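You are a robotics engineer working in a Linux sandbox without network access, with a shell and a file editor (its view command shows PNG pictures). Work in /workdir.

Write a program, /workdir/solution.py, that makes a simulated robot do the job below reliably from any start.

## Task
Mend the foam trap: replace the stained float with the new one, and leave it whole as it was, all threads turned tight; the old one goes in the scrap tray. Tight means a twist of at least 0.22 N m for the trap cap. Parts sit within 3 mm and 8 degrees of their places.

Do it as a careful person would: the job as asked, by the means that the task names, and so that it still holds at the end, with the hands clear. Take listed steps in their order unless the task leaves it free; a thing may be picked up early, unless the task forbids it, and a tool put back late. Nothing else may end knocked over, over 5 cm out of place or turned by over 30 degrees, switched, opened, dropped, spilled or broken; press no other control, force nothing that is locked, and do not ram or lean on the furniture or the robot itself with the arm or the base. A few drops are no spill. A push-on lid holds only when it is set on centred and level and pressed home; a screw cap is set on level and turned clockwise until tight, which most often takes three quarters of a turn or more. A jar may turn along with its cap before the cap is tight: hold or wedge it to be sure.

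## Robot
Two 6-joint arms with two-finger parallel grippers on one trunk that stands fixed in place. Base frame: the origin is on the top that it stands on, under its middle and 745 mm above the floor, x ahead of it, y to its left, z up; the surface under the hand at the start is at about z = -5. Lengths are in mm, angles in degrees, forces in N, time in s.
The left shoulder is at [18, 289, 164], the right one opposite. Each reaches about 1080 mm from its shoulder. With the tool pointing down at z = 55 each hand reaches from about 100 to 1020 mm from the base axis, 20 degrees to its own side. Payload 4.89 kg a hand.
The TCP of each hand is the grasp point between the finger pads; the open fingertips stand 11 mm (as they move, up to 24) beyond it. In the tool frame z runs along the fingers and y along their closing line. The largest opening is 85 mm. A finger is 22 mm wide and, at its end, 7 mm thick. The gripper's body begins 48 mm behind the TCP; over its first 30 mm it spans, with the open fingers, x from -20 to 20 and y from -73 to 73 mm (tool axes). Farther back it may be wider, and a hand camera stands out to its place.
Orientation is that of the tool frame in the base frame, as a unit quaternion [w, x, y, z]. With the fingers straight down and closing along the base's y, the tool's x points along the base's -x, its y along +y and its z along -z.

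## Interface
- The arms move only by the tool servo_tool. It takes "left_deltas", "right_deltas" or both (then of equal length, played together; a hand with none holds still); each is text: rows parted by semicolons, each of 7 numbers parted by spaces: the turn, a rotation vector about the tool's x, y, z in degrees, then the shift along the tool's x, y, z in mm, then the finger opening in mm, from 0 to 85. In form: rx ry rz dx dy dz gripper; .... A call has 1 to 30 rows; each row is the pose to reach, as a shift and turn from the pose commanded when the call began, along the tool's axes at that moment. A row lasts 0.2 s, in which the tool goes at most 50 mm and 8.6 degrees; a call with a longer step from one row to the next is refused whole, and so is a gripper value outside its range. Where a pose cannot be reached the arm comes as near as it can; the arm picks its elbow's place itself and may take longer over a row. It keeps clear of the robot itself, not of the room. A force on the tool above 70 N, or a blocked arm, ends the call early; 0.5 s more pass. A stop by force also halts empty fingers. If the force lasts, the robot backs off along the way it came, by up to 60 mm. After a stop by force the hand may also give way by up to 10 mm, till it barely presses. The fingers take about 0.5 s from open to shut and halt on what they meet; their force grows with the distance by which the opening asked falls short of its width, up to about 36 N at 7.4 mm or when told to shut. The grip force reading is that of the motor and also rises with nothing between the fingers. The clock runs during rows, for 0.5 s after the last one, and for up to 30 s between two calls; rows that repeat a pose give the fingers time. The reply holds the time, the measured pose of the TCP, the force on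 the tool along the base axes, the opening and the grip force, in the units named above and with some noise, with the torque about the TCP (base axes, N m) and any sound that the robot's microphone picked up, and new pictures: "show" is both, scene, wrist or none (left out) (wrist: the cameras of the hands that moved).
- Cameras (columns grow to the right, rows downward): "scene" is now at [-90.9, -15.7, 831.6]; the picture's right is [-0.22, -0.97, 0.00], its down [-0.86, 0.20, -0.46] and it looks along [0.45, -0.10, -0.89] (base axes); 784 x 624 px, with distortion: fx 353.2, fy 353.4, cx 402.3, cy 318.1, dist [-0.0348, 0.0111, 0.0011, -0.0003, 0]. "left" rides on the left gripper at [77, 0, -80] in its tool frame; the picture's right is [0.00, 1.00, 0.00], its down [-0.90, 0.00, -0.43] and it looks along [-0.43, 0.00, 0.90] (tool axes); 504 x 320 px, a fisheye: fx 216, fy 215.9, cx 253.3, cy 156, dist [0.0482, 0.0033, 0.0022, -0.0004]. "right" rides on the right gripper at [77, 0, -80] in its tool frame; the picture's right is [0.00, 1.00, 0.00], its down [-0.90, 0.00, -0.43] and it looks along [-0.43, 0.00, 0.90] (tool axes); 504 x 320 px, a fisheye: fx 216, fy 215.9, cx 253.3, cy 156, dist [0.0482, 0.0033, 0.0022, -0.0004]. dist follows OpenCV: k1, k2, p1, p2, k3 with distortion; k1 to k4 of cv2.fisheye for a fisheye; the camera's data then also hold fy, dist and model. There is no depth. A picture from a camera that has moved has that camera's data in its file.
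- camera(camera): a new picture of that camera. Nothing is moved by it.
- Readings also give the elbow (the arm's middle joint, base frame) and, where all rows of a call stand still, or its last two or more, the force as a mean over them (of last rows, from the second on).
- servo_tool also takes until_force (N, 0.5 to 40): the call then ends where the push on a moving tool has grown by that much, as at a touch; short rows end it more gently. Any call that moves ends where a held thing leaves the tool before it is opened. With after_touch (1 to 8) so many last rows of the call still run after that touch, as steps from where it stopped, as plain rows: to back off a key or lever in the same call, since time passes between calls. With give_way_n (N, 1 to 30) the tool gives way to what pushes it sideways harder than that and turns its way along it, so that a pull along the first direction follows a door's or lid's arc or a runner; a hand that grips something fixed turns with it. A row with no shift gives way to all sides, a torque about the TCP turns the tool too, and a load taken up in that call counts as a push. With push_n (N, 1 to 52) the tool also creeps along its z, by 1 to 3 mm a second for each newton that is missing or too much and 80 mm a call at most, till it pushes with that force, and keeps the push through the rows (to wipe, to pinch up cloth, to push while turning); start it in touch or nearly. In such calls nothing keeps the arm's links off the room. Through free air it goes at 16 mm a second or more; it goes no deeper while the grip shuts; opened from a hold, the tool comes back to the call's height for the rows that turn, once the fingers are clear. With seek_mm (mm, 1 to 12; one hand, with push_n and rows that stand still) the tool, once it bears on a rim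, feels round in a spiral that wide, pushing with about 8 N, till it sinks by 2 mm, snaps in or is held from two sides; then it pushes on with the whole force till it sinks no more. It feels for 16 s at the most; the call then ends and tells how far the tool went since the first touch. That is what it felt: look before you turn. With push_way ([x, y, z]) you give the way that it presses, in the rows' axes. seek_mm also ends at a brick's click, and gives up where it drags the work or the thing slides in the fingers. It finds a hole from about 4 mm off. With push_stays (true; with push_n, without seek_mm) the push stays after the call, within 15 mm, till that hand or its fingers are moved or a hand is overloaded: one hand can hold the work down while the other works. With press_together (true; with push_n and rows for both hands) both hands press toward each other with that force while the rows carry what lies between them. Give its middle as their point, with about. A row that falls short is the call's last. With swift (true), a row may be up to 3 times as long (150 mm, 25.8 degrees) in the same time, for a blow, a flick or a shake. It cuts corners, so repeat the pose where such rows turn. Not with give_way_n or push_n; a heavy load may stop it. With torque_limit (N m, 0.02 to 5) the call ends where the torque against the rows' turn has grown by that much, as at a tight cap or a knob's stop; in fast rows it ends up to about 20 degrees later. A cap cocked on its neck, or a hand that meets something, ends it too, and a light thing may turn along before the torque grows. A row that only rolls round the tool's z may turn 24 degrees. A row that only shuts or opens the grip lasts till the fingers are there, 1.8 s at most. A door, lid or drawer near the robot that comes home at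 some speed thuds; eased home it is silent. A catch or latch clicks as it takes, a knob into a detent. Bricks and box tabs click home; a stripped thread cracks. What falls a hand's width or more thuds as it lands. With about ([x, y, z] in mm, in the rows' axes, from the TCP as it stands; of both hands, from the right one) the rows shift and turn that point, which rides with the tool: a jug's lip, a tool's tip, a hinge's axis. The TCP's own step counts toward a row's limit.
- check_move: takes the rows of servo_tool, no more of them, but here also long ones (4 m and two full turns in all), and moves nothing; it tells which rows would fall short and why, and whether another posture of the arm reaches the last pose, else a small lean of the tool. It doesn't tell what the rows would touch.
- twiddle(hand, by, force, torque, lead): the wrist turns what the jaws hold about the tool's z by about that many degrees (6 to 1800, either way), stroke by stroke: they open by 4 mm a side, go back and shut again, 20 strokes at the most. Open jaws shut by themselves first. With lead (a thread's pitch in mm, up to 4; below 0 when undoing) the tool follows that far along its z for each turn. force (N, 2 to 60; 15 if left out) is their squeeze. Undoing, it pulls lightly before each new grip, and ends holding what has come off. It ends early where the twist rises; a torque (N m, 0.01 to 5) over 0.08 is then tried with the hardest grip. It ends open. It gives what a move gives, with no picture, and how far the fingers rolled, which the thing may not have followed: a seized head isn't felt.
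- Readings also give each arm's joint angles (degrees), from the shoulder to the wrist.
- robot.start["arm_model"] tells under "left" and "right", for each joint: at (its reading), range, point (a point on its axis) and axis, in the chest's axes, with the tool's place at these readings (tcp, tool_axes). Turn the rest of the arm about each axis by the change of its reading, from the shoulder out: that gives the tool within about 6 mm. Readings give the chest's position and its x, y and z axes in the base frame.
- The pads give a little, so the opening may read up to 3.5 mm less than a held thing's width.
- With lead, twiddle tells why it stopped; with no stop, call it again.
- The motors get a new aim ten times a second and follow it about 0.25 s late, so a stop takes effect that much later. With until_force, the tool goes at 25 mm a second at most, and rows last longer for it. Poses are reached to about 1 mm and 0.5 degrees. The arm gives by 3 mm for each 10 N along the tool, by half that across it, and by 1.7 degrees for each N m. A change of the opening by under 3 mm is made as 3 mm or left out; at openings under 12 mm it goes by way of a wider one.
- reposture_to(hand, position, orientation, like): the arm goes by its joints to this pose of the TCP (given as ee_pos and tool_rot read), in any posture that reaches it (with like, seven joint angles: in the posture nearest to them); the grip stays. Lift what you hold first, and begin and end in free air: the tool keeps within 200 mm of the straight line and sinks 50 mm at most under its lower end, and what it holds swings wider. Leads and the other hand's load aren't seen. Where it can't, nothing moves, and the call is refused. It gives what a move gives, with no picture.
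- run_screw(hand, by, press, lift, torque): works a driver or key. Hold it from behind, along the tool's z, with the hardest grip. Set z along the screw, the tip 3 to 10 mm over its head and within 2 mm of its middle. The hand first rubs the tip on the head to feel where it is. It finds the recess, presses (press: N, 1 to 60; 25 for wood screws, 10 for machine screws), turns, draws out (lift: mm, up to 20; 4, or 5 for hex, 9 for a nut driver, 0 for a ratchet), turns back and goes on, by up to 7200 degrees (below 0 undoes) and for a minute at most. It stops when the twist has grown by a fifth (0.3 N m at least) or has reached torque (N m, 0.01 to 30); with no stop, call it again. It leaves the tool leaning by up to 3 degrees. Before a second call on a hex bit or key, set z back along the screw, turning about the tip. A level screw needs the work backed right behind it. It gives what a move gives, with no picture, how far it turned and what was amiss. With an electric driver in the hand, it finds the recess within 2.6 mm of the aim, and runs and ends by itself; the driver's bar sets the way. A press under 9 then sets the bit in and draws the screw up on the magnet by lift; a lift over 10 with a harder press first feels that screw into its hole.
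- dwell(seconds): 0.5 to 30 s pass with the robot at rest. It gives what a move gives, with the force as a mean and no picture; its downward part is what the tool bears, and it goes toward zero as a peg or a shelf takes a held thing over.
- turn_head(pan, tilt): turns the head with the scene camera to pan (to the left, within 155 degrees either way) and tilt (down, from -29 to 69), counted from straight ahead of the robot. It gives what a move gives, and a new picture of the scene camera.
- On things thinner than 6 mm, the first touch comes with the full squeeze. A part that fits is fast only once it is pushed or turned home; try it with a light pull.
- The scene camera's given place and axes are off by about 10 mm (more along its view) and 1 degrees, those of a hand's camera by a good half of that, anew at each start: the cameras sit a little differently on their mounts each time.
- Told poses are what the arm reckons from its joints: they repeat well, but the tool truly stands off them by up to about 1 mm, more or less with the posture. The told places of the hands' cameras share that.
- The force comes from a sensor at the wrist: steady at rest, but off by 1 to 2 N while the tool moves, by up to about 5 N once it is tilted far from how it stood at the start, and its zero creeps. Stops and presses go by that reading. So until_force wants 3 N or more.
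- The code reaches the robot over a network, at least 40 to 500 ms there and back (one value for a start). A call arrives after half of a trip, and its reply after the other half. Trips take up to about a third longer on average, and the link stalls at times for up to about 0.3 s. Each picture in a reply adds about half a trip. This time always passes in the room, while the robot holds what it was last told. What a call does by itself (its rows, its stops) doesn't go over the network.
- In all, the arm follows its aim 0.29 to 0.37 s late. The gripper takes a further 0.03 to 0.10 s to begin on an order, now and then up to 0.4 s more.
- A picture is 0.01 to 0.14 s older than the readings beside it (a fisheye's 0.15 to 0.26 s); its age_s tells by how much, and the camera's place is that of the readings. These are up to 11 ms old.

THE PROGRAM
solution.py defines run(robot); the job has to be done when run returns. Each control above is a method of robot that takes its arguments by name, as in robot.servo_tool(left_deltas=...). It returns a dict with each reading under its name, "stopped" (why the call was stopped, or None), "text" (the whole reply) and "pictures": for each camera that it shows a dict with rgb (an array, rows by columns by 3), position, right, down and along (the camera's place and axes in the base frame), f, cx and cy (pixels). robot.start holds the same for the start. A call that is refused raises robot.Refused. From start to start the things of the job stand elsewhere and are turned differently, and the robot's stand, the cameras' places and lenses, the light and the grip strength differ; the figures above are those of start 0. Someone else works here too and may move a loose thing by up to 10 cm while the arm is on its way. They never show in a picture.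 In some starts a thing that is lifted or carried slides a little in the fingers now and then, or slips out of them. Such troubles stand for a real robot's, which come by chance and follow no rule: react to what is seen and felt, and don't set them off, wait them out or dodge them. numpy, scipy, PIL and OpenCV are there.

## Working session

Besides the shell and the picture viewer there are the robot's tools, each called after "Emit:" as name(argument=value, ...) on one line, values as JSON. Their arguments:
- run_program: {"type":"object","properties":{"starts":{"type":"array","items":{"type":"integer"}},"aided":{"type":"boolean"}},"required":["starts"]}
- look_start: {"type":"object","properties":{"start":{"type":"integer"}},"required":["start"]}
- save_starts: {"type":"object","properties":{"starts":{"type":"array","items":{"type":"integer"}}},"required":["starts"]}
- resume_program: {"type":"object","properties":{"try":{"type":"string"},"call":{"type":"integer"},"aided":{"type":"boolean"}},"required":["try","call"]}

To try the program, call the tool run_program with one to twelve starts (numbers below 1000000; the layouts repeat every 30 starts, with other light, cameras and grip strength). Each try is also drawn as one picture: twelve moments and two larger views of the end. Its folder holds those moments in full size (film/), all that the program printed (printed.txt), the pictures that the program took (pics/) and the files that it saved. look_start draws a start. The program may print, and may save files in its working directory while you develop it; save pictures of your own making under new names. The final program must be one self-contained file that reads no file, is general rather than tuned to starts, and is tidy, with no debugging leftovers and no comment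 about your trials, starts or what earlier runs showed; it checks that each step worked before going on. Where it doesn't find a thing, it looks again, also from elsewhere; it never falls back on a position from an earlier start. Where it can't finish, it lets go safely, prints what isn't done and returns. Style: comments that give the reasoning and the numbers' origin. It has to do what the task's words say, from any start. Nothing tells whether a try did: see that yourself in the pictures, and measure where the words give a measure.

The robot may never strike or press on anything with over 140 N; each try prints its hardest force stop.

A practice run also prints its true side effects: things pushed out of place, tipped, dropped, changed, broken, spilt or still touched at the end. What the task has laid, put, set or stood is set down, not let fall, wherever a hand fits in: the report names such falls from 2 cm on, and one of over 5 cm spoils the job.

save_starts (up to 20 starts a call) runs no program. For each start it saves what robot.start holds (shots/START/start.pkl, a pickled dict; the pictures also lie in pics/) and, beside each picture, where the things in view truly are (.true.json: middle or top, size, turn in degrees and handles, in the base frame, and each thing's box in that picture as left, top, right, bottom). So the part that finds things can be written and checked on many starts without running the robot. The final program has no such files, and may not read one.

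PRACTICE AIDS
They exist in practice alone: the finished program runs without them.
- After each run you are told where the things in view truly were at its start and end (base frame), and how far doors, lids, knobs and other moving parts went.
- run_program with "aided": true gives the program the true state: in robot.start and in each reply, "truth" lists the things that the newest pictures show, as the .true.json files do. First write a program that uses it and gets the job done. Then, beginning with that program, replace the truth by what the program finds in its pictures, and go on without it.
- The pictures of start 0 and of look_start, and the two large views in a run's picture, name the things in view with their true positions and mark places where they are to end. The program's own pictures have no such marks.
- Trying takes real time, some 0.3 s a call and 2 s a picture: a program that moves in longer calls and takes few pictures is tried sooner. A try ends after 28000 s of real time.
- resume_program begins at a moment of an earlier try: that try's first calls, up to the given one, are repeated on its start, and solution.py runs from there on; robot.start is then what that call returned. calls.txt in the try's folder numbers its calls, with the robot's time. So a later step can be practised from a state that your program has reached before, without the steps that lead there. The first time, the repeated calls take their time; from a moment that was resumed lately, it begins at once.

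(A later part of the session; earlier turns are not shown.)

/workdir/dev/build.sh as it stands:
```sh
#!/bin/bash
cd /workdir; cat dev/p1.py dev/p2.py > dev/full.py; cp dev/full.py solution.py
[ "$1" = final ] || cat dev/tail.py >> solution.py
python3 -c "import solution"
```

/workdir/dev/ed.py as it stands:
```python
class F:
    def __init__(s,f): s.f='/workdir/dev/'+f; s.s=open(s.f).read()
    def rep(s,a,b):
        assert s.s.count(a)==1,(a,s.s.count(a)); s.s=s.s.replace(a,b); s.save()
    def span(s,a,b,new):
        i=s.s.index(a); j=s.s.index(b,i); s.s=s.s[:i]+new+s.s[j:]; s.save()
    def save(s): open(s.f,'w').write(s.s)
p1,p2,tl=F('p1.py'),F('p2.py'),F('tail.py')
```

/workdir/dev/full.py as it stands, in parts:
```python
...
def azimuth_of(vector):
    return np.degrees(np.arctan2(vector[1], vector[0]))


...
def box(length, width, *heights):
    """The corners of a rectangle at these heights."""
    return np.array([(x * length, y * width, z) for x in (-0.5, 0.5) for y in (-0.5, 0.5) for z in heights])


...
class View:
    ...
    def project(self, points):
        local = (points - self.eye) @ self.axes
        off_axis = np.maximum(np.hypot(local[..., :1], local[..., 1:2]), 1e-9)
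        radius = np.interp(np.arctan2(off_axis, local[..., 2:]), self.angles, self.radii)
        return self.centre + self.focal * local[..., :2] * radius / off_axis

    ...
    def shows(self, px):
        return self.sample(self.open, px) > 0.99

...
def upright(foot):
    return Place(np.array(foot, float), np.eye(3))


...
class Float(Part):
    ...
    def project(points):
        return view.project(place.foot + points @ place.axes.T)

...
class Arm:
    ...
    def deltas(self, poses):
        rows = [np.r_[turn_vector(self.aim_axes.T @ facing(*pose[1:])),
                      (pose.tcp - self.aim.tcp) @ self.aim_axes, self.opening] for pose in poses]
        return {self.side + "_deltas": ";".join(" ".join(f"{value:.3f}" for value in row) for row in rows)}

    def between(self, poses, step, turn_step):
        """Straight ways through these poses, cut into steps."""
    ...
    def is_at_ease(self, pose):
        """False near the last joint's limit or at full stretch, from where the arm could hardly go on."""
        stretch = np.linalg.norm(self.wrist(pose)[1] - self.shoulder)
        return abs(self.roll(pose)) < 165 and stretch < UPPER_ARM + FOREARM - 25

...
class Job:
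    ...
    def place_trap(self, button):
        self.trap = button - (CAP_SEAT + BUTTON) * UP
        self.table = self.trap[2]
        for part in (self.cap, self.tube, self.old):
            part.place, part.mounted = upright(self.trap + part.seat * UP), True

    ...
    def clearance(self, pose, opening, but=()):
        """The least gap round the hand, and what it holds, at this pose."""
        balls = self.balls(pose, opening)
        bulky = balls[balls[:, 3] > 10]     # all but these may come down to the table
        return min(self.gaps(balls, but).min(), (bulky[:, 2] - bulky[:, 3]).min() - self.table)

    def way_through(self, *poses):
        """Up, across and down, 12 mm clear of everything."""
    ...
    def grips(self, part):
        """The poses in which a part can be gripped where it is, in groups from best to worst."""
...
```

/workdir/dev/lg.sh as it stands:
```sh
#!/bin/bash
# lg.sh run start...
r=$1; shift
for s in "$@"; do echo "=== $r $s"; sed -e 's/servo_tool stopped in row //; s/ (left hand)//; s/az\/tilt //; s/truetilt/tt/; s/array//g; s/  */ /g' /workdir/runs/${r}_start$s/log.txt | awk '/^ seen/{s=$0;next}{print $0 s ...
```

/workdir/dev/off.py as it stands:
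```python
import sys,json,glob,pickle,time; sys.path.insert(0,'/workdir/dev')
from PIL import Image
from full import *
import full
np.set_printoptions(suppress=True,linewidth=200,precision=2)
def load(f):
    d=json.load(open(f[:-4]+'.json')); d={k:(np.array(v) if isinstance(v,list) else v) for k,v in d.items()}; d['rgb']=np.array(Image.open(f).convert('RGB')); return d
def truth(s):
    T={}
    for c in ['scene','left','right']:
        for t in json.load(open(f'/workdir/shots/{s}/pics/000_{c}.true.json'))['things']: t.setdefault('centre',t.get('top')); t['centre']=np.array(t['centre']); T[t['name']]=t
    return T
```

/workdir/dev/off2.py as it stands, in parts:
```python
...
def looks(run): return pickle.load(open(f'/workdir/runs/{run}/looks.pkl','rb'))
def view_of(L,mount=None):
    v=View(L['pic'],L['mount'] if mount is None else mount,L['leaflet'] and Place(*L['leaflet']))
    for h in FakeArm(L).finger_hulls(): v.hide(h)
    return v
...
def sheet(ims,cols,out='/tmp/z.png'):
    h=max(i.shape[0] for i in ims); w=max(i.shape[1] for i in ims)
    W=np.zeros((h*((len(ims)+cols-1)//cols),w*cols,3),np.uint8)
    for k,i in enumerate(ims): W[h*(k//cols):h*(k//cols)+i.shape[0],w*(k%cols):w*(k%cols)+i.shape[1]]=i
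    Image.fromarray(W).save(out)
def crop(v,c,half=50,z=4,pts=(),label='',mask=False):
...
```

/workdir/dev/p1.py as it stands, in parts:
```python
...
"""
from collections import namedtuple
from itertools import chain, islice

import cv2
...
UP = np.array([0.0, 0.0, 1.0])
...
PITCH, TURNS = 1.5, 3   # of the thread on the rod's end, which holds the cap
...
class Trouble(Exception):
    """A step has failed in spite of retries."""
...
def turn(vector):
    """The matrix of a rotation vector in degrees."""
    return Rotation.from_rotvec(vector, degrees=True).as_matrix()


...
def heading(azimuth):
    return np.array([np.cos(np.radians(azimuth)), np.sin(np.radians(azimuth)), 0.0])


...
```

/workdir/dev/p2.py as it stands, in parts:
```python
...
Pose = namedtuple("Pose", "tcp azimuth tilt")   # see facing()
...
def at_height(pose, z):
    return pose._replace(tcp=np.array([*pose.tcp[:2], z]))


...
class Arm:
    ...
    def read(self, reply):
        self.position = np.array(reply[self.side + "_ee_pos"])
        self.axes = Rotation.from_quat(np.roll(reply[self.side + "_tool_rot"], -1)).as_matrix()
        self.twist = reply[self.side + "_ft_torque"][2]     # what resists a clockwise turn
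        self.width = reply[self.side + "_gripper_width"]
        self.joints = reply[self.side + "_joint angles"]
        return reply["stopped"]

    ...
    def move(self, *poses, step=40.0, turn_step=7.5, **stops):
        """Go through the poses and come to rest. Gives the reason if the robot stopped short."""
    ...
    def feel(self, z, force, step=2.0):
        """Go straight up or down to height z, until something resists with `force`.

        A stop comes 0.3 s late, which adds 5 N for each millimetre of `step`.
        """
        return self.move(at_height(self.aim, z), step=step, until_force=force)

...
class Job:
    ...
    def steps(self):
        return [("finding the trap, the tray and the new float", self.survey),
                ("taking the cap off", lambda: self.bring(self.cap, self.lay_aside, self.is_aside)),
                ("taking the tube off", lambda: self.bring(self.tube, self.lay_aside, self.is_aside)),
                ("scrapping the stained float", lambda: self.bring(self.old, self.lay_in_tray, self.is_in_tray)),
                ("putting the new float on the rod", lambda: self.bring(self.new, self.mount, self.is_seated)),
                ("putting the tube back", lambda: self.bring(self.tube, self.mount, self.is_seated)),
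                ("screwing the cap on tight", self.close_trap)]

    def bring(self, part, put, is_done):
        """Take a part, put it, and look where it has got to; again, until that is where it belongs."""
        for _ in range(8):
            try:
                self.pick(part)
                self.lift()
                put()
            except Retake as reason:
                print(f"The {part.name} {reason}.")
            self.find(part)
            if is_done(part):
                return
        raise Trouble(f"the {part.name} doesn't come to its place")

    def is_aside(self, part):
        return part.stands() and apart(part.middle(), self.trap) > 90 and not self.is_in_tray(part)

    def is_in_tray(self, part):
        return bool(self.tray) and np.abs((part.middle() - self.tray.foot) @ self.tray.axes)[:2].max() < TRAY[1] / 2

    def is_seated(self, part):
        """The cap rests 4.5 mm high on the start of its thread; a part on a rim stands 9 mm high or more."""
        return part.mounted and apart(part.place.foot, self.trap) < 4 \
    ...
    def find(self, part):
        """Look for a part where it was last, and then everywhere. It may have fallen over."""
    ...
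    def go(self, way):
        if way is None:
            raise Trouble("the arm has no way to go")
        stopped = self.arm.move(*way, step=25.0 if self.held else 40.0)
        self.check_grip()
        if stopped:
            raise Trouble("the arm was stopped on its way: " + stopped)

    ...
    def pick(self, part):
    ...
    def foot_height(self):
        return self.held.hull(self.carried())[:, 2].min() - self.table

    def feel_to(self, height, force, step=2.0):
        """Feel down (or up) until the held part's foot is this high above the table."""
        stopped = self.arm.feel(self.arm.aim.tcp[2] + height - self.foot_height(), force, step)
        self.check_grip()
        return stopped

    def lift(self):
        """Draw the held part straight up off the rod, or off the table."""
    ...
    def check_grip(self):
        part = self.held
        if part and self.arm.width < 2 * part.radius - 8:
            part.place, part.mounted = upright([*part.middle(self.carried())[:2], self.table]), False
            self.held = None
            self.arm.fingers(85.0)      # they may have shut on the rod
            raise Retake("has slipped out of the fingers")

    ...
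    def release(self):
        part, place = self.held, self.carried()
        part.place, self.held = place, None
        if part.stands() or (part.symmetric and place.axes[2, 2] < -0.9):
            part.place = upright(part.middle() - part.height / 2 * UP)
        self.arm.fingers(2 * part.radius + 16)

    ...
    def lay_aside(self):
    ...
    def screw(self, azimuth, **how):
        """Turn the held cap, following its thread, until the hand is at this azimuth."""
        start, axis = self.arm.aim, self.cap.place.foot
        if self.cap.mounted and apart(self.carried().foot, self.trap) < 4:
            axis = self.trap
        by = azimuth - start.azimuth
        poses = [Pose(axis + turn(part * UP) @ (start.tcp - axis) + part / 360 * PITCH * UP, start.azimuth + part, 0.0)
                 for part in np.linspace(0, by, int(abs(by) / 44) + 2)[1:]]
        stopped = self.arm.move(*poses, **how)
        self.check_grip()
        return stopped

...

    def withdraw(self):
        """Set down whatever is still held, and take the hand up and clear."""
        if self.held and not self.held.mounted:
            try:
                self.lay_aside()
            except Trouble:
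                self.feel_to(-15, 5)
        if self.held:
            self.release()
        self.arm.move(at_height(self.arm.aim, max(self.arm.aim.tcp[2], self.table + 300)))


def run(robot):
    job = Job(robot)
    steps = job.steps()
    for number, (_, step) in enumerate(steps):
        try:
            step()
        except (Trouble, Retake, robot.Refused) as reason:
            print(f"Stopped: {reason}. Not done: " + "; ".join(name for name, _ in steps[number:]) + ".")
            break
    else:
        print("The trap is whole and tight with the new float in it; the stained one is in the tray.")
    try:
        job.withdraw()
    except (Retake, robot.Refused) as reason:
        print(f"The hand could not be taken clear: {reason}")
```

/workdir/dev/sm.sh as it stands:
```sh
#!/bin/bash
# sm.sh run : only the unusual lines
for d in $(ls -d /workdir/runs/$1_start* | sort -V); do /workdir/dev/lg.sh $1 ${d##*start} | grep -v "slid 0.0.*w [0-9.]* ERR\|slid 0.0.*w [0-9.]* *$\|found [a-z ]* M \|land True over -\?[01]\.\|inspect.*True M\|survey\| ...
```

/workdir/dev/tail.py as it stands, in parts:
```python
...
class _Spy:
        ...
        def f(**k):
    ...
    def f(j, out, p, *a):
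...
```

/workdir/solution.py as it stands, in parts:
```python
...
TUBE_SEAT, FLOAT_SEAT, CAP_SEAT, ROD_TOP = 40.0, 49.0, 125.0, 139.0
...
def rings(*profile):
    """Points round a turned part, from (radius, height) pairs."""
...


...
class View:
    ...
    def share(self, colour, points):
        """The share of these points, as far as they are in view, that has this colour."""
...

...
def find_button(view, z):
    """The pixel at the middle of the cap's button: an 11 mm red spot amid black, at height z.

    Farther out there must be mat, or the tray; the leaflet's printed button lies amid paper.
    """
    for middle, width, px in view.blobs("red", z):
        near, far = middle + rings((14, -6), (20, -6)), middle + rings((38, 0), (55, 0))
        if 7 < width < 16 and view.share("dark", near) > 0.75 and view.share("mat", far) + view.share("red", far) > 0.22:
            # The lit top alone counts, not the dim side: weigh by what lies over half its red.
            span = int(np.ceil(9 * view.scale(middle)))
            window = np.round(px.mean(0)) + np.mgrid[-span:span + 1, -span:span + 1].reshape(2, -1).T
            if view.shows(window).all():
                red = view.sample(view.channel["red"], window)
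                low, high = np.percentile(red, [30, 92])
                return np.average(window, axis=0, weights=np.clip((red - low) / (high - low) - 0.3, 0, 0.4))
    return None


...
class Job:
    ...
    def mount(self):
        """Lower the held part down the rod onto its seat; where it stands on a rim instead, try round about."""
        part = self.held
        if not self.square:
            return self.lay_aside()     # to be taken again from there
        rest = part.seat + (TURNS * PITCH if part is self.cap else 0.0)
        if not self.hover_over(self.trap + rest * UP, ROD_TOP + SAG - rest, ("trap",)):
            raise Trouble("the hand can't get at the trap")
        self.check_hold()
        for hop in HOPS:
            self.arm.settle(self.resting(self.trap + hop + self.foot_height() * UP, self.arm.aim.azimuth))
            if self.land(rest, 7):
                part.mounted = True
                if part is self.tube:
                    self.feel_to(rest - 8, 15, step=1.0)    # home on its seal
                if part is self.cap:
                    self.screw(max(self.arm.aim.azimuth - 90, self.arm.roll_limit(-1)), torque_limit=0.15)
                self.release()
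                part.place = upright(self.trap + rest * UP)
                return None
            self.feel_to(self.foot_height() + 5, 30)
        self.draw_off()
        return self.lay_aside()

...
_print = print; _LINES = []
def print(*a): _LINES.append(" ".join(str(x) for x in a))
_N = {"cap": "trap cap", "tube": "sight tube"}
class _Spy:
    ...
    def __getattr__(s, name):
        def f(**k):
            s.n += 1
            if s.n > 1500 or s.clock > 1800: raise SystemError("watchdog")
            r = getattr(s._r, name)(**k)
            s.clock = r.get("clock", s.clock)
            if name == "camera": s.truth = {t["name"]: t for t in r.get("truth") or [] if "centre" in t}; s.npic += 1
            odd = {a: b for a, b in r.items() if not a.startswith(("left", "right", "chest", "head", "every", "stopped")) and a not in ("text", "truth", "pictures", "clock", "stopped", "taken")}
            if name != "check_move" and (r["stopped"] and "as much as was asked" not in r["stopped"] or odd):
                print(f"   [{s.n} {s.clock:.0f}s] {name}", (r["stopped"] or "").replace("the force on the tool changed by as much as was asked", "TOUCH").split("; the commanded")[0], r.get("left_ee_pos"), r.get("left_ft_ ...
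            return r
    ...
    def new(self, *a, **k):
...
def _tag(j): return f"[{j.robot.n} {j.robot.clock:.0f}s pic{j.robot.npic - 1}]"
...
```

```bash
cd /workdir && cat > /tmp/e.py <<'E'
exec(open('/workdir/dev/ed.py').read())
p2.rep('''                ("screwing the cap on tight", self.close_trap)]
''','''                ("screwing the cap on tight", self.close_trap),
                ("making sure that the stained float is still in the tray", self.check_tray)]
''')
p2.span('''        for _ in range(8):
            try:
                self.pick(part)''','''    def is_aside(self, part):''','''        for _ in range(8):
            try:
                self.pick(part)
                self.lift()
                put()
                may_stay = True
            except Retake as reason:
                print(f"The {part.name} {reason}.")
                may_stay = put == self.lay_aside    # what has fallen into its final place may sit askew
            self.find(part)
            if may_stay and is_done(part):
                return
        raise Trouble(f"the {part.name} doesn't come to its place")

    def check_tray(self):
        self.find(self.old)
        if not self.is_in_tray(self.old):
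            self.bring(self.old, self.lay_in_tray, self.is_in_tray)

''')
p2.rep('''        stopped = self.arm.feel(self.arm.aim.tcp[2] + height - self.foot_height(), force, step)
''','''        self.check_grip()
        stopped = self.arm.feel(self.arm.aim.tcp[2] + height - self.foot_height(), force, step)
''')
p2.rep('''        poses = [Pose(axis + turn(part * UP) @ (start.tcp - axis) + part / 360 * PITCH * UP, start.azimuth + part, 0.0)
                 for part in np.linspace(0, by, int(abs(by) / 44) + 2)[1:]]
''','''        poses = [Pose(axis + turn(angle * UP) @ (start.tcp - axis) + angle / 360 * PITCH * UP, start.azimuth + angle, 0)
                 for angle in np.linspace(0, by, int(abs(by) / 44) + 2)[1:]]
''')
p2.s=p2.s[:p2.s.index("    def withdraw(self):")]+'''    def withdraw(self):
        """Set down whatever is still held, on a free place or else on what is under it; then take the hand clear."""
        with suppress(Trouble, Retake):
            if self.held and not self.held.mounted:
                self.lay_aside()
        with suppress(Retake):
            if self.held:
                self.feel_to(-15, 5)
                self.release()
        self.arm.move(at_height(self.arm.aim, max(self.arm.aim.tcp[2], self.table + 300)))


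def run(robot):
    job = Job(robot)
    steps = job.steps()
    for number, (_, step) in enumerate(steps):
        try:
            step()
        except Exception as reason:     # whatever it is, the hand has to let go safely
            print(f"Stopped: {reason}. Not done: " + "; ".join(name for name, _ in steps[number:]) + ".")
            break
    else:
        print("The trap is whole and tight with the new float in it; the stained one is in the tray.")
    try:
        job.withdraw()
    except robot.Refused as reason:
        print(f"The hand could not be taken clear: {reason}")
'''; p2.save()
p1.rep("from collections import namedtuple\n","from collections import namedtuple\nfrom contextlib import suppress\n")
tl.rep('raise SystemError("watchdog")','raise KeyboardInterrupt("watchdog")')
tl.rep('''def print(*a): _LINES.append(" ".join(str(x) for x in a))''','''import sys as _sys, traceback as _tb
def print(*a):
    _LINES.append(" ".join(str(x) for x in a))
    if _sys.exc_info()[0] not in (None, Trouble, Retake): _LINES.append(_tb.format_exc()[-700:].strip())''')
E
python3 /tmp/e.py; cat > dev/odd.py <<'E'

# ======== practice-only: wrong beliefs and withheld grips, to test the retries ========
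_grips, _tray, _mount, _tighten = Job.grips, Job.lay_in_tray, Job.mount, Job.tighten
def _rng(j):
    if not hasattr(j, "_rng"): j._rng = np.random.default_rng(int(abs(j.robot.start["pictures"]["scene"]["position"][1]) * 1000)); j._done = set()
    return j._rng
def _once(j, key):
    _rng(j); new = key not in j._done; j._done.add(key); return new
def _odd_grips(j, p):
    g = _grips(j, p)
    if not p.mounted and _once(j, "grip" + p.name):
        g = g[int(_rng(j).integers(len(p.tilts), len(g))):] + g; print(_tag(j), "HARNESS tilt", p.name, g[0][0].tilt)
    return g
def _odd_tray(j):
    if _once(j, "tray"):
        d = _rng(j).uniform(25, 90) * heading(_rng(j).uniform(-150, 30)); j.tray = j.tray._replace(foot=j.tray.foot + d); print(_tag(j), "HARNESS tray", d)
    return _tray(j)
def _odd_mount(j):
    if j.square and _once(j, "mount" + j.held.name):
        d = _rng(j).uniform(2, 3.5) * heading(_rng(j).uniform(0, 360)); j.trap = j.trap + d; print(_tag(j), "HARNESS trap", j.held.name, d)
        try: return _mount(j)
        finally: j.trap = j.trap - d
    return _mount(j)
Job.grips, Job.lay_in_tray, Job.mount = _odd_grips, _odd_tray, _odd_mount
E
dev/build.sh; cat dev/odd.py >> solution.py; python3 -c "import solution"; awk 'length>120{print FILENAME": "FNR": "length}' dev/p1.py dev/p2.py
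```

```text
dev/p1.py: 405: 121
```

Emit:
run_program(starts=[56,57,58,59], aided=true)

```text
start 56: the program ran to its end; ended at 693 s after 411 calls; force stops 0; side effects: none; picture: runs/030_start56/film.png
truly, at the start (base frame, mm): new float middle [128.0, 70.0, 14.0], turned -21.0 degrees; sight tube middle [211.0, -16.0, 82.0], turned -87.0 degrees; trap cap middle [211.0, -16.0, 137.0], turned -87.0 degrees; stained float middle [211.0, -16.0, 63.0], turned -87.0 degrees; scrap tray top [129.0, -158.0, 1.0], turned -110.0 degrees; leaflet middle [456.0, 22.0, 130.0], turned -88.0 degrees
truly, at the end (base frame, mm): new float middle [211.0, -15.0, 63.0], turned -50.0 degrees; sight tube middle [212.0, -16.0, 82.0], turned -88.0 degrees; trap cap middle [211.0, -16.0, 137.0], turned 164.0 degrees; stained float middle [128.0, -158.0, 18.0], turned -87.0 degrees; scrap tray top [129.0, -158.0, 1.0], turned -110.0 degrees; scrap tray middle [129.0, -158.0, 8.0], turned -110.0 degrees; leaflet middle [456.0, 22.0, 130.0], turned -88.0 degrees
The trap is whole and tight with the new float in it; the stained one is in the tray.

start 57: the program ran to its end; ended at 789 s after 493 calls; force stops 0; side effects: none; picture: runs/030_start57/film.png
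truly, at the start (base frame, mm): new float middle [279.0, -91.0, 15.0], turned -69.0 degrees; sight tube middle [170.0, -29.0, 84.0], turned -85.0 degrees; trap cap middle [170.0, -29.0, 138.0], turned -85.0 degrees; stained float middle [170.0, -29.0, 64.0], turned -85.0 degrees; scrap tray top [202.0, -267.0, 3.0], turned -118.0 degrees; beer line spares box middle [618.0, -463.0, 44.0], turned -78.0 degrees; leaflet middle [430.0, 57.0, 131.0], turned -89.0 degrees
truly, at the end (base frame, mm): new float middle [169.0, -30.0, 64.0], turned -84.0 degrees; sight tube middle [169.0, -30.0, 84.0], turned -86.0 degrees; trap cap middle [170.0, -29.0, 138.0], turned 151.0 degrees; stained float middle [196.0, -275.0, 19.0], turned -70.0 degrees; scrap tray top [202.0, -267.0, 3.0], turned -118.0 degrees; scrap tray middle [202.0, -267.0, 10.0], turned -118.0 degrees
The trap is whole and tight with the new float in it; the stained one is in the tray.

start 58: the program ran to its end; ended at 687 s after 415 calls; force stops 0; side effects: none; picture: runs/030_start58/film.png
truly, at the start (base frame, mm): new float middle [263.0, 253.0, 10.0], turned 26.0 degrees; sight tube middle [275.0, 133.0, 79.0], turned -90.0 degrees; trap cap middle [275.0, 133.0, 133.0], turned -90.0 degrees; stained float middle [275.0, 133.0, 59.0], turned -90.0 degrees; scrap tray top [271.0, -23.0, -2.0], turned -98.0 degrees; leaflet middle [620.0, 73.0, 126.0], turned -95.0 degrees; scrap tray middle [271.0, -23.0, 5.0], turned -98.0 degrees
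truly, at the end (base frame, mm): new float middle [275.0, 133.0, 59.0], turned 71.0 degrees; sight tube middle [275.0, 134.0, 79.0], turned -106.0 degrees; trap cap middle [275.0, 133.0, 133.0], turned 143.0 degrees; stained float middle [267.0, -55.0, 14.0], turned -89.0 degrees; scrap tray top [270.0, -26.0, -2.0], turned -98.0 degrees; scrap tray middle [270.0, -26.0, 5.0], turned -98.0 degrees; leaflet middle [620.0, 73.0, 126.0], turned -95.0 degrees
The trap is whole and tight with the new float in it; the stained one is in the tray.

start 59: the program ran to its end; ended at 1096 s after 591 calls; force stops 0; side effects: none; picture: runs/030_start59/film.png
truly, at the start (base frame, mm): new float middle [323.0, 116.0, 12.0], turned 101.0 degrees; sight tube middle [281.0, -10.0, 80.0], turned -91.0 degrees; trap cap middle [281.0, -10.0, 135.0], turned -91.0 degrees; stained float middle [281.0, -10.0, 61.0], turned -91.0 degrees; scrap tray top [261.0, -168.0, -1.0], turned -110.0 degrees; leaflet middle [622.0, -29.0, 128.0], turned -90.0 degrees
truly, at the end (base frame, mm): new float middle [282.0, -11.0, 61.0], turned 105.0 degrees; sight tube middle [281.0, -10.0, 80.0], turned -100.0 degrees; trap cap middle [281.0, -10.0, 135.0], turned 147.0 degrees; stained float middle [261.0, -169.0, 16.0], turned -91.0 degrees; scrap tray top [261.0, -168.0, -1.0], turned -110.0 degrees; scrap tray middle [261.0, -168.0, 6.0], turned -110.0 degrees; leaflet middle [622.0, -29.0, 128.0], turned -90.0 degrees
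The trap is whole and tight with the new float in it; the stained one is in the tray.
```

```bash
cd /workdir && dev/sm.sh 030 | grep -v "screw az\|found\|UNSQUARE\|HARNESS tilt" | sed 's/^\[[0-9]* [0-9]*s pic[0-9]*\] //' | awk '/^land False/{printf "%s ", $4; next} {print}' | cut -c1-150; grep -h "UNSQUARE" runs/030_start*/log.txt | sed 's/.*hold //; s/slid.*az//; s/mid_t.*ERR//; s/  */ /g' | tr '\n' ';'
```

```text
=== 030 56
HARNESS tray [ 63.5 -58.4 0. ]
HARNESS trap new float [-1.2 2.9 0. ]
89.5 89.7 90.9 90.8 90.0 89.4 HARNESS trap tube [2.3 1.2 0. ]
HARNESS trap cap [-1.7 -1.5 0. ]
10.5 TIGHT az 98.9 twist 0.39
=== 030 57
HARNESS tray [ 16.4 -55.2 0. ]
HARNESS trap new float [-1.7 1.3 0. ]
71.6 71.4 76.3 82.0 72.0 72.2 71.2 71.5 76.3 81.7 87.0 90.8 90.8 90.8 90.8 HARNESS trap tube [-2.3 -0.5 0. ]
HARNESS trap cap [-0.8 3.1 0. ]
10.3 10.3 10.2 10.4 10.3 TIGHT az 83.0 twist 0.40
=== 030 58
HARNESS tray [ -4.7 -27.5 0. ]
land True over 13.2
HARNESS trap new float [-1.1 -1.9 0. ]
89.6 89.4 HARNESS trap tube [0.4 3.2 0. ]
9.0 8.9 8.8 8.8 8.8 HARNESS trap cap [ 0.1 -2.5 0. ]
10.4 10.3 8.6 TIGHT az 115.4 twist 0.35
=== 030 59
HARNESS tray [83.7 9. 0. ]
land True over -3.3
HARNESS trap new float [-1.9 2.6 0. ]
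89.2 89.4 93.5 hold new float slid 2.3 az [150. 39.8] mid_t [-5.1 -0. 12.7] h 138.0 w 32.8 ERR [ 0.1 -0.6 16.8] tt 1
89.0 92.8 88.3 89.1 89.2 90.0 93.9 94.7 95.4 94.7 88.9 89.0 89.1 88.8 land True over 20.2
land True over -4.6
HARNESS trap tube [-0.4 -2.2 0. ]
reach failed cap
HARNESS trap cap [ 2. -0.7 0. ]
9.4 10.8 10.6 9.3 8.0 10.4 10.4 10.3 10.3 10.5 8.0 TIGHT az 100.4 twist 0.42
new float [90. 0.] [ 0. -0.5 -0.4] tt 0;new float [120. 0.1] [ 0.2 -0.4 -0.5] tt 0;tube [105. 30.] [-0.3 -0.7 -0.1] tt 0;tube [105. 29.9] [ 0.3 -1. 0.3] tt 0;cap [195. 30.] [ 0.5 0.1 -0.2] tt 0;cap [195. 30.2] [ 0.4 0. -0.3] tt 0;new float [135. 15.] [-0.5 0.2 0.4] tt 1;new float [120. 15.4] [-0.1 0.3 1. ] tt 1;tube [90. 15.] [-0.4 -0.5 0. ] tt 0;tube [90. 15.] [-0.2 -0.1 0.4] tt 0;cap [150. 15.] [-0.4 0.2 0.4] tt 0;cap [150. 15.3] [ 0.3 -0.2 0.9] tt 0;new float [150. 15.] [ 0.8 -0.4 0.6] tt 0;new float [195. 15.] [ 0.1 -0.5 0.1] tt 0;tube [180. -30.] [ 2.2 -0.8 -0.2] tt 0;tube [180. -30.1] [ 2.2 0. -0.1] tt 0;cap [90. 55.] [ 0.5 -1.7 0.8] tt 0;cap [90. 55.] [-0.3 -1.3 0.2] tt 0;new float [150. 0.] [ 0.5 0. -0.3] tt 1;new float [150. -0.3] [ 0.2 -0.1 0.5] tt 0;tube [165. 30.] [0.2 0.4 0.4] tt 0;tube [165. 30.1] [0.2 0.5 0.6] tt 0;cap [150. 30.] [ 0.2 -0.4 0.5] tt 0;cap [150. 30.2] [ 0.2 0.2 -0.1] tt 0;
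```

```bash
cd /workdir && cat > /tmp/e.py <<'E'
exec(open('/workdir/dev/ed.py').read())
p2.rep('''            self.feel_to(self.foot_height() + 5, 30)
''','''            # Up off whatever guides it: the rod, or for the tube the boss on which the float rests.
            self.feel_to(max(self.foot_height(), FLOAT_SEAT if part is self.tube else ROD_TOP) + 5, 30)
''')
p1.rep('''        near, far = middle + rings((14, -6), (20, -6)), middle + rings((38, 0), (55, 0))
        if 7 < width < 16 and view.share("dark", near) > 0.75 and view.share("mat", far) + view.share("red", far) > 0.22:
''','''        near, far = middle + rings((14, -6), (20, -6)), middle + rings((38, 0), (55, 0))
        if 7 < width < 16 and view.share("dark", near) > 0.75 and view.share("mat", far) + view.share("red", far) > 0.2:
''')
E
python3 /tmp/e.py; dev/build.sh final; tail -5 solution.py; awk 'length>120{print FILENAME": "FNR": "length}' solution.py; python3 - <<'E'
import ast,re
src=open('/workdir/solution.py').read(); t=ast.parse(src)
names=set()
for n in ast.walk(t):
    if isinstance(n,(ast.FunctionDef,ast.ClassDef)): names.add(n.name)
    if isinstance(n,(ast.Import,ast.ImportFrom)): names|={(a.asname or a.name) for a in n.names}
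    if isinstance(n,ast.Name) and isinstance(n.ctx,ast.Store): names.add(n.id)
    if isinstance(n,ast.Attribute) and isinstance(n.ctx,ast.Store): names.add(n.attr)
print([n for n in names if len(re.findall(r'\b'+n+r'\b',src))<2])
E
```

```text
        print("The trap is whole and tight with the new float in it; the stained one is in the tray.")
    try:
        job.withdraw()
    except robot.Refused as reason:
        print(f"The hand could not be taken clear: {reason}")
[]
```

Emit:
run_program(starts=[100,101,102,103,104,105,106,107,108,109,110,111])

```text
start 100: the program ran to its end; ended at 606 s after 320 calls; force stops 0; side effects: none; picture: runs/031_start100/film.png
truly, at the start (base frame, mm): new float middle [323.0, 220.0, 12.0], turned -12.0 degrees; sight tube middle [283.0, -30.0, 80.0], turned -93.0 degrees; trap cap middle [283.0, -30.0, 135.0], turned -93.0 degrees; stained float middle [283.0, -30.0, 61.0], turned -93.0 degrees; scrap tray top [348.0, -198.0, -1.0], turned -63.0 degrees; leaflet middle [573.0, -134.0, 128.0], turned -87.0 degrees; scrap tray middle [348.0, -198.0, 6.0], turned -63.0 degrees; beer line spares box middle [670.0, -519.0, 40.0], turned -86.0 degrees
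truly, at the end (base frame, mm): new float middle [282.0, -30.0, 61.0], turned -23.0 degrees; sight tube middle [283.0, -29.0, 80.0], turned -93.0 degrees; trap cap middle [283.0, -30.0, 135.0], turned -157.0 degrees; stained float middle [338.0, -201.0, 16.0], turned -93.0 degrees; scrap tray top [348.0, -198.0, -1.0], turned -63.0 degrees; scrap tray middle [348.0, -198.0, 6.0], turned -63.0 degrees; leaflet middle [573.0, -134.0, 128.0], turned -87.0 degrees
The cap has slipped out of the fingers.
The trap is whole and tight with the new float in it; the stained one is in the tray.

start 101: the program ran to its end; ended at 528 s after 274 calls; force stops 0; side effects: none; picture: runs/031_start101/film.png
truly, at the start (base frame, mm): new float middle [137.0, 129.0, 9.0], turned 145.0 degrees; sight tube middle [222.0, -56.0, 77.0], turned -94.0 degrees; trap cap middle [222.0, -56.0, 132.0], turned -94.0 degrees; stained float middle [222.0, -56.0, 58.0], turned -94.0 degrees; scrap tray top [180.0, -295.0, -4.0], turned -117.0 degrees; leaflet middle [524.0, -34.0, 125.0], turned -76.0 degrees; beer line spares box middle [598.0, -553.0, 37.0], turned -87.0 degrees
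truly, at the end (base frame, mm): new float middle [221.0, -56.0, 58.0], turned 145.0 degrees; sight tube middle [221.0, -57.0, 77.0], turned -94.0 degrees; trap cap middle [222.0, -56.0, 132.0], turned 173.0 degrees; stained float middle [178.0, -296.0, 13.0], turned -33.0 degrees; scrap tray top [180.0, -295.0, -4.0], turned -117.0 degrees; scrap tray middle [180.0, -295.0, 3.0], turned -117.0 degrees
The trap is whole and tight with the new float in it; the stained one is in the tray.

start 102: the program ran to its end; ended at 586 s after 321 calls; force stops 0; side effects: none; picture: runs/031_start102/film.png
truly, at the start (base frame, mm): new float middle [181.0, 0.0, 7.0], turned 34.0 degrees; sight tube middle [259.0, 14.0, 75.0], turned -91.0 degrees; trap cap middle [259.0, 14.0, 130.0], turned -91.0 degrees; stained float middle [259.0, 14.0, 56.0], turned -91.0 degrees; scrap tray top [272.0, -178.0, -6.0], turned -80.0 degrees; leaflet middle [565.0, 65.0, 123.0], turned -80.0 degrees; beer line spares box middle [657.0, -465.0, 35.0], turned -84.0 degrees
truly, at the end (base frame, mm): new float middle [258.0, 14.0, 56.0], turned -176.0 degrees; sight tube middle [258.0, 14.0, 75.0], turned -95.0 degrees; trap cap middle [259.0, 14.0, 130.0], turned 161.0 degrees; stained float middle [272.0, -178.0, 11.0], turned -135.0 degrees; scrap tray top [272.0, -178.0, -6.0], turned -80.0 degrees; scrap tray middle [272.0, -178.0, 1.0], turned -80.0 degrees; leaflet middle [565.0, 65.0, 123.0], turned -80.0 degrees
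The stained float has slipped out of the fingers.
The trap is whole and tight with the new float in it; the stained one is in the tray.

start 103: the program ran to its end; ended at 755 s after 415 calls; force stops 0; side effects: none; picture: runs/031_start103/film.png
truly, at the start (base frame, mm): new float middle [387.0, -80.0, 16.0], turned 29.0 degrees; sight tube middle [284.0, 20.0, 84.0], turned -88.0 degrees; trap cap middle [284.0, 20.0, 139.0], turned -88.0 degrees; stained float middle [284.0, 20.0, 65.0], turned -88.0 degrees; scrap tray top [357.0, -195.0, 3.0], turned -101.0 degrees; beer line spares box middle [708.0, -438.0, 44.0], turned -81.0 degrees; leaflet middle [616.0, -44.0, 132.0], turned -101.0 degrees; scrap tray middle [357.0, -195.0, 10.0], turned -101.0 degrees
truly, at the end (base frame, mm): new float middle [283.0, 21.0, 65.0], turned 29.0 degrees; sight tube middle [283.0, 19.0, 84.0], turned -8.0 degrees; trap cap middle [284.0, 20.0, 139.0], turned -68.0 degrees; stained float middle [355.0, -196.0, 20.0], turned -88.0 degrees; scrap tray top [357.0, -195.0, 3.0], turned -101.0 degrees; scrap tray middle [357.0, -195.0, 10.0], turned -101.0 degrees; leaflet middle [616.0, -44.0, 132.0], turned -101.0 degrees
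The tube has slipped out of the fingers.
The tube has slipped out of the fingers.
The cap has slipped out of the fingers.
The trap is whole and tight with the new float in it; the stained one is in the tray.

start 104: the program ran to its end; ended at 277 s after 140 calls; force stops 0; side effects: none; picture: runs/031_start104/film.png
truly, at the start (base frame, mm): new float middle [7.0, 64.0, 13.0], turned -135.0 degrees; sight tube middle [150.0, 17.0, 81.0], turned -84.0 degrees; trap cap middle [150.0, 17.0, 136.0], turned -84.0 degrees; stained float middle [150.0, 17.0, 62.0], turned -84.0 degrees; scrap tray top [165.0, -133.0, 0.0], turned -83.0 degrees; leaflet middle [341.0, 158.0, 72.0], turned -40.0 degrees; scrap tray middle [165.0, -133.0, 7.0], turned -83.0 degrees; beer line spares box middle [604.0, -411.0, 41.0], turned -77.0 degrees
truly, at the end (base frame, mm): new float middle [7.0, 64.0, 13.0], turned -135.0 degrees; sight tube middle [254.0, -276.0, 41.0], turned -84.0 degrees; trap cap middle [329.0, -155.0, 11.0], turned 170.0 degrees; stained float middle [161.0, -142.0, 17.0], turned -80.0 degrees; scrap tray top [165.0, -133.0, 0.0], turned -83.0 degrees; scrap tray middle [165.0, -133.0, 7.0], turned -83.0 degrees; leaflet middle [386.0, 149.0, 72.0], turned -45.0 degrees
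Stopped: the hand can't get at the new float. Not done: putting the new float on the rod; putting the tube back; screwing the cap on tight; making sure that the stained float is still in the tray.

start 105: the program ran to its end; ended at 659 s after 294 calls; force stops 0; side effects: none; picture: runs/031_start105/film.png
truly, at the start (base frame, mm): new float middle [241.0, -83.0, 13.0], turned 135.0 degrees; sight tube middle [178.0, 74.0, 82.0], turned -95.0 degrees; trap cap middle [178.0, 74.0, 136.0], turned -95.0 degrees; stained float middle [178.0, 74.0, 62.0], turned -95.0 degrees; scrap tray top [118.0, -176.0, 1.0], turned -119.0 degrees; leaflet middle [428.0, 83.0, 129.0], turned -87.0 degrees; beer line spares box middle [545.0, -430.0, 42.0], turned -88.0 degrees
truly, at the end (base frame, mm): new float middle [178.0, 74.0, 62.0], turned 134.0 degrees; sight tube middle [178.0, 73.0, 82.0], turned -100.0 degrees; trap cap middle [178.0, 74.0, 136.0], turned 139.0 degrees; stained float middle [116.0, -184.0, 17.0], turned -80.0 degrees; scrap tray top [118.0, -176.0, 1.0], turned -119.0 degrees; scrap tray middle [118.0, -176.0, 8.0], turned -119.0 degrees
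The trap is whole and tight with the new float in it; the stained one is in the tray.

start 106: the program ran to its end; ended at 566 s after 310 calls; force stops 0; side effects: none; picture: runs/031_start106/film.png
truly, at the start (base frame, mm): new float middle [114.0, 84.0, 11.0], turned 30.0 degrees; sight tube middle [205.0, -19.0, 80.0], turned -96.0 degrees; trap cap middle [205.0, -19.0, 134.0], turned -96.0 degrees; stained float middle [205.0, -19.0, 60.0], turned -96.0 degrees; scrap tray top [190.0, -202.0, -1.0], turned -114.0 degrees; leaflet middle [451.0, -153.0, 127.0], turned -84.0 degrees; beer line spares box middle [568.0, -527.0, 40.0], turned -89.0 degrees
truly, at the end (base frame, mm): new float middle [206.0, -19.0, 60.0], turned 21.0 degrees; sight tube middle [206.0, -20.0, 80.0], turned -96.0 degrees; trap cap middle [205.0, -19.0, 134.0], turned 170.0 degrees; stained float middle [187.0, -208.0, 15.0], turned -96.0 degrees; scrap tray top [190.0, -202.0, -1.0], turned -114.0 degrees; scrap tray middle [190.0, -202.0, 6.0], turned -114.0 degrees; leaflet middle [451.0, -153.0, 127.0], turned -84.0 degrees
The trap is whole and tight with the new float in it; the stained one is in the tray.

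start 107: the program ran to its end; ended at 532 s after 293 calls; force stops 0; side effects: none; picture: runs/031_start107/film.png
truly, at the start (base frame, mm): new float middle [279.0, 182.0, 12.0], turned -113.0 degrees; sight tube middle [250.0, -56.0, 81.0], turned -96.0 degrees; trap cap middle [250.0, -56.0, 135.0], turned -96.0 degrees; stained float middle [250.0, -56.0, 61.0], turned -96.0 degrees; scrap tray top [117.0, -228.0, 0.0], turned -65.0 degrees; leaflet middle [480.0, -205.0, 129.0], turned -95.0 degrees
truly, at the end (base frame, mm): new float middle [250.0, -57.0, 61.0], turned -99.0 degrees; sight tube middle [250.0, -57.0, 81.0], turned -96.0 degrees; trap cap middle [250.0, -56.0, 135.0], turned 138.0 degrees; stained float middle [116.0, -232.0, 16.0], turned -111.0 degrees; scrap tray top [117.0, -228.0, 0.0], turned -65.0 degrees; scrap tray middle [117.0, -228.0, 7.0], turned -65.0 degrees; leaflet middle [480.0, -205.0, 129.0], turned -95.0 degrees
The trap is whole and tight with the new float in it; the stained one is in the tray.

start 108: the program ran to its end; ended at 612 s after 282 calls; force stops 0; side effects: none; picture: runs/031_start108/film.png
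truly, at the start (base frame, mm): new float middle [302.0, 88.0, 15.0], turned 147.0 degrees; sight tube middle [186.0, 127.0, 83.0], turned -86.0 degrees; trap cap middle [186.0, 127.0, 138.0], turned -86.0 degrees; stained float middle [186.0, 127.0, 64.0], turned -86.0 degrees; scrap tray top [238.0, -112.0, 2.0], turned -101.0 degrees; leaflet middle [457.0, 124.0, 131.0], turned -88.0 degrees; beer line spares box middle [626.0, -315.0, 43.0], turned -79.0 degrees
truly, at the end (base frame, mm): new float middle [186.0, 126.0, 64.0], turned 102.0 degrees; sight tube middle [186.0, 127.0, 83.0], turned -86.0 degrees; trap cap middle [186.0, 127.0, 138.0], turned 163.0 degrees; stained float middle [238.0, -112.0, 19.0], turned -87.0 degrees; scrap tray top [238.0, -112.0, 2.0], turned -101.0 degrees; scrap tray middle [238.0, -112.0, 9.0], turned -101.0 degrees; leaflet middle [457.0, 124.0, 131.0], turned -88.0 degrees
The trap is whole and tight with the new float in it; the stained one is in the tray.

start 109: the program ran to its end; ended at 596 s after 303 calls; force stops 0; side effects: none; picture: runs/031_start109/film.png
truly, at the start (base frame, mm): new float middle [332.0, 256.0, 8.0], turned -39.0 degrees; sight tube middle [262.0, 150.0, 77.0], turned -85.0 degrees; trap cap middle [262.0, 150.0, 131.0], turned -85.0 degrees; stained float middle [262.0, 150.0, 57.0], turned -85.0 degrees; scrap tray top [191.0, -47.0, -4.0], turned -111.0 degrees; leaflet middle [504.0, 271.0, 124.0], turned -88.0 degrees
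truly, at the end (base frame, mm): new float middle [261.0, 151.0, 57.0], turned -40.0 degrees; sight tube middle [262.0, 149.0, 77.0], turned -86.0 degrees; trap cap middle [262.0, 150.0, 131.0], turned 152.0 degrees; stained float middle [185.0, -54.0, 12.0], turned -85.0 degrees; scrap tray top [191.0, -47.0, -4.0], turned -111.0 degrees; scrap tray middle [191.0, -47.0, 3.0], turned -111.0 degrees
The trap is whole and tight with the new float in it; the stained one is in the tray.

start 110: the program ran to its end; ended at 539 s after 289 calls; force stops 0; side effects: none; picture: runs/031_start110/film.png
truly, at the start (base frame, mm): new float middle [250.0, 74.0, 11.0], turned -132.0 degrees; sight tube middle [179.0, 29.0, 79.0], turned -88.0 degrees; trap cap middle [179.0, 29.0, 134.0], turned -88.0 degrees; stained float middle [179.0, 29.0, 60.0], turned -88.0 degrees; scrap tray top [140.0, -165.0, -2.0], turned -108.0 degrees; leaflet middle [453.0, -41.0, 127.0], turned -83.0 degrees; beer line spares box middle [606.0, -425.0, 39.0], turned -81.0 degrees
truly, at the end (base frame, mm): new float middle [179.0, 29.0, 60.0], turned 166.0 degrees; sight tube middle [179.0, 29.0, 79.0], turned -100.0 degrees; trap cap middle [179.0, 29.0, 134.0], turned 174.0 degrees; stained float middle [138.0, -168.0, 15.0], turned -88.0 degrees; scrap tray top [140.0, -165.0, -2.0], turned -108.0 degrees; scrap tray middle [140.0, -165.0, 5.0], turned -108.0 degrees; leaflet middle [453.0, -41.0, 127.0], turned -83.0 degrees
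The trap is whole and tight with the new float in it; the stained one is in the tray.

start 111: the program ran to its end; ended at 595 s after 300 calls; force stops 0; side effects: none; picture: runs/031_start111/film.png
truly, at the start (base frame, mm): new float middle [251.0, 166.0, 12.0], turned 20.0 degrees; sight tube middle [232.0, 32.0, 80.0], turned -92.0 degrees; trap cap middle [232.0, 32.0, 135.0], turned -92.0 degrees; stained float middle [232.0, 32.0, 61.0], turned -92.0 degrees; scrap tray top [243.0, -227.0, -1.0], turned -71.0 degrees; leaflet middle [481.0, -35.0, 128.0], turned -84.0 degrees
truly, at the end (base frame, mm): new float middle [232.0, 32.0, 61.0], turned 18.0 degrees; sight tube middle [232.0, 31.0, 80.0], turned -108.0 degrees; trap cap middle [232.0, 32.0, 135.0], turned 157.0 degrees; stained float middle [245.0, -231.0, 16.0], turned -93.0 degrees; scrap tray top [243.0, -227.0, -1.0], turned -71.0 degrees; scrap tray middle [243.0, -227.0, 6.0], turned -71.0 degrees; leaflet middle [481.0, -35.0, 128.0], turned -84.0 degrees
The trap is whole and tight with the new float in it; the stained one is in the tray.
```

```bash
cd /workdir && cp solution.py dev/final_v1.py && cat > /tmp/a.py <<'E'
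exec(open('/workdir/dev/off2.py').read())
r='031_start104'
fs=sorted(glob.glob(f'/workdir/runs/{r}/pics/*scene.png'))
ims=[np.array(Image.open(f).convert('RGB'))[130:530,150:650] for f in fs]
l=sorted(glob.glob(f'/workdir/runs/{r}/pics/*left.png')); print(len(l))
ims+=[np.array(Image.open(l[i]).convert('RGB')) for i in (2,5)]
sheet(ims,2)
E
python3 /tmp/a.py
```

```text
18
```

View /tmp/z.png

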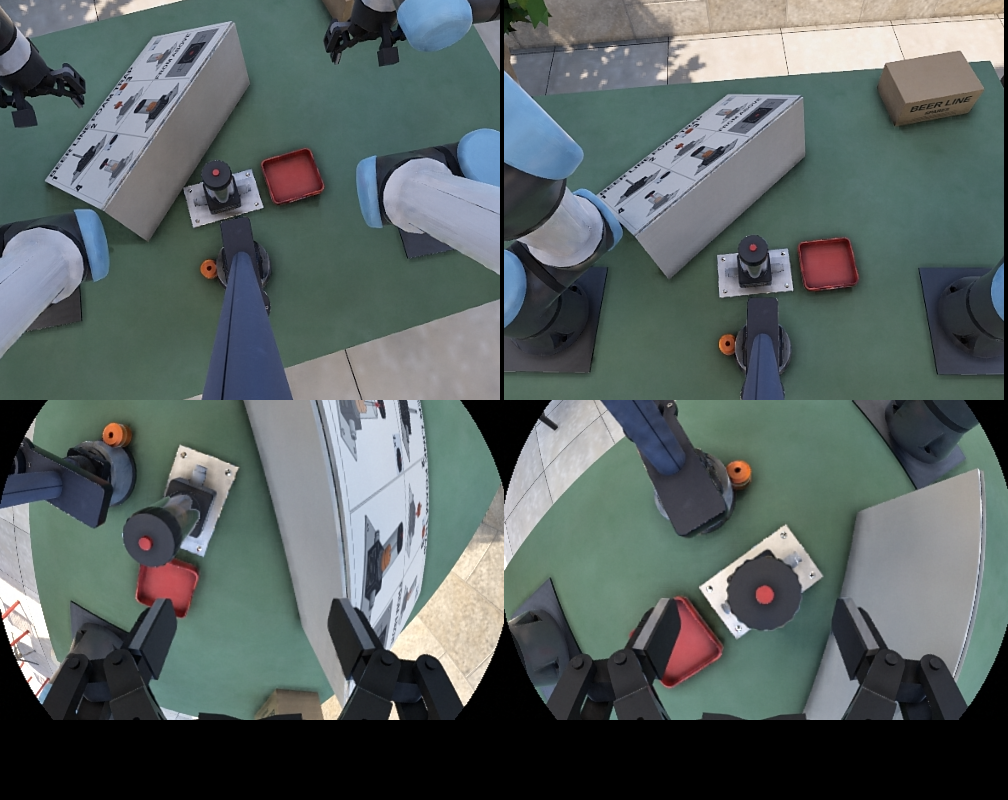

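```bash
cd /workdir && tail -12 runs/031_start104/calls.txt | tr '\n' ';'; cp dev/full.py solution.py; cat >> solution.py <<'E'

def run(robot):
    np.set_printoptions(suppress=True, precision=0)
    robot.start.setdefault("arm_model", {"left": {"point": [[60., 420., 0.]]}})
    j = Job(robot); j.place_trap(np.array([150., 17, 150])); j.new.place = upright([7, 64, j.table])
    for p in (j.cap, j.tube, j.old): p.place = None; p.mounted = False
    j.arm.aim = j.arm.aim._replace(tilt=np.degrees(np.arccos(-j.arm.axes[2, 2])))
    j.arm.move(Pose(np.array([200., 110, 280]), 120, 0))
    for g in j.grips(j.new):
        for p in g:
            room = j.clearance(p, 44, (j.new,))
            if room > -16 and j.arm.is_at_ease(p):
                way = j.way_through(p); some = way[::-(len(way) // 15 + 1)][::-1]
                t = robot.check_move(**j.arm.deltas(j.arm.between(some, 200, 60)))["text"]
                print(p.azimuth, p.tilt, round(room), len(some), t[t.find("row"):][:170].replace("\n", " "))
E
```

```text
129 261.4 s servo_tool;130 262.6 s servo_tool;131 262.7 s camera;132 268.2 s servo_tool;133 269.8 s servo_tool;134 271.4 s servo_tool;135 271.6 s check_move;136 274.6 s servo_tool;137 274.7 s camera;138 275.2 s check_move;139 275.4 s check_move;140 277.2 s servo_tool;
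```

Emit:
resume_program(try="031_start104", call=140, aided=true)

```text
start 104: the program ran to its end; ended at 281 s after 10 calls; force stops 0; side effects: none; picture: runs/032_start104/film.png
truly, at the start (base frame, mm): new float middle [7.0, 64.0, 13.0], turned -135.0 degrees; sight tube middle [150.0, 17.0, 81.0], turned -84.0 degrees; trap cap middle [150.0, 17.0, 136.0], turned -84.0 degrees; stained float middle [150.0, 17.0, 62.0], turned -84.0 degrees; scrap tray top [165.0, -133.0, 0.0], turned -83.0 degrees; leaflet middle [341.0, 158.0, 72.0], turned -40.0 degrees; scrap tray middle [165.0, -133.0, 7.0], turned -83.0 degrees; beer line spares box middle [604.0, -411.0, 41.0], turned -77.0 degrees
truly, at the end (base frame, mm): new float middle [7.0, 64.0, 13.0], turned -135.0 degrees; sight tube middle [254.0, -276.0, 41.0], turned -84.0 degrees; trap cap middle [329.0, -155.0, 11.0], turned 170.0 degrees; stained float middle [161.0, -142.0, 17.0], turned -80.0 degrees; scrap tray top [165.0, -133.0, 0.0], turned -83.0 degrees; leaflet middle [386.0, 149.0, 72.0], turned -45.0 degrees; scrap tray middle [165.0, -133.0, 7.0], turned -83.0 degrees
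255.0 40 -11 8 row 8 (row 8: the arm would meet the robot's body; short by 105.0 mm and 12.0 degrees; another posture of the arm reaches the last pose)
270.0 40 -10 8 row 7, 8 (row 7: the arm would meet the robot's body; short by 16.0 mm and 14.0 degrees; another posture of the arm reaches the last pose)
255.0 30 -11 8 row 8 (row 8: the arm would meet the robot's body; short by 66.0 mm and 7.0 degrees; another posture of the arm reaches the last pose)
270.0 30 -10 8 row 8 (row 8: the arm would meet the robot's body; short by 78.0 mm and 9.0 degrees; another posture of the arm reaches the last pose)
75.0 -15 -10 8 row is in reach
90.0 -15 -9 8 row 8 (row 8: the arm would meet the robot's body; short by 39.0 mm and 1.0 degrees; another posture of the arm reaches the last pose)
105.0 -15 -16 8 row 8 (row 8: the arm would meet the robot's body; short by 45.0 mm and 1.0 degrees; no clear posture reaches the last pose from here; it does with the tool turned by [-1
75.0 -30 -11 8 row 8 (row 8: the arm would meet the robot's body; short by 77.0 mm and 3.0 degrees; another posture of the arm reaches the last pose)
90.0 -30 -10 8 row 8 (row 8: the arm would meet the robot's body; short by 78.0 mm and 3.0 degrees; another posture of the arm reaches the last pose)
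```

```bash
cd /workdir && cat > /tmp/a.py <<'E'
exec(open('/workdir/dev/off2.py').read())
c=[]
for r in ('029_start44','029_start31','029_start74','029_start50'):
    for i,l in enumerate(looks(r)):
        if i<10: continue
        v=view_of(l); p=np.array([[0,0,20.]])
        px=v.project(p+rings((45,0)))
        if v.shows(px).all(): c.append((np.linalg.norm(v.eye-p[0]),azimuth_of(v.eye),v,l))
c.sort(key=lambda e:e[0]); sel=[]
for e in c:
    if all(abs(e[1]-f[1])>22 for f in sel): sel.append(e)
ims=[]
for d,az,v,l in sel[:3]:
    t=l['table']
    pts=[(v.project(rings((48,t),(48,t+22))),(0,255,0)),(v.project(rings((38,t+60))),(255,255,0)),(v.project(box(140,60,t+118)+[8,0,0]),(255,0,0))]
    ims.append(crop(v,v.project(np.array([0,0,40.])),half=75,z=3,pts=pts,label=str(v.eye.round())))
sheet(ims,3)
E
python3 /tmp/a.py
```

```text
(no output)
```

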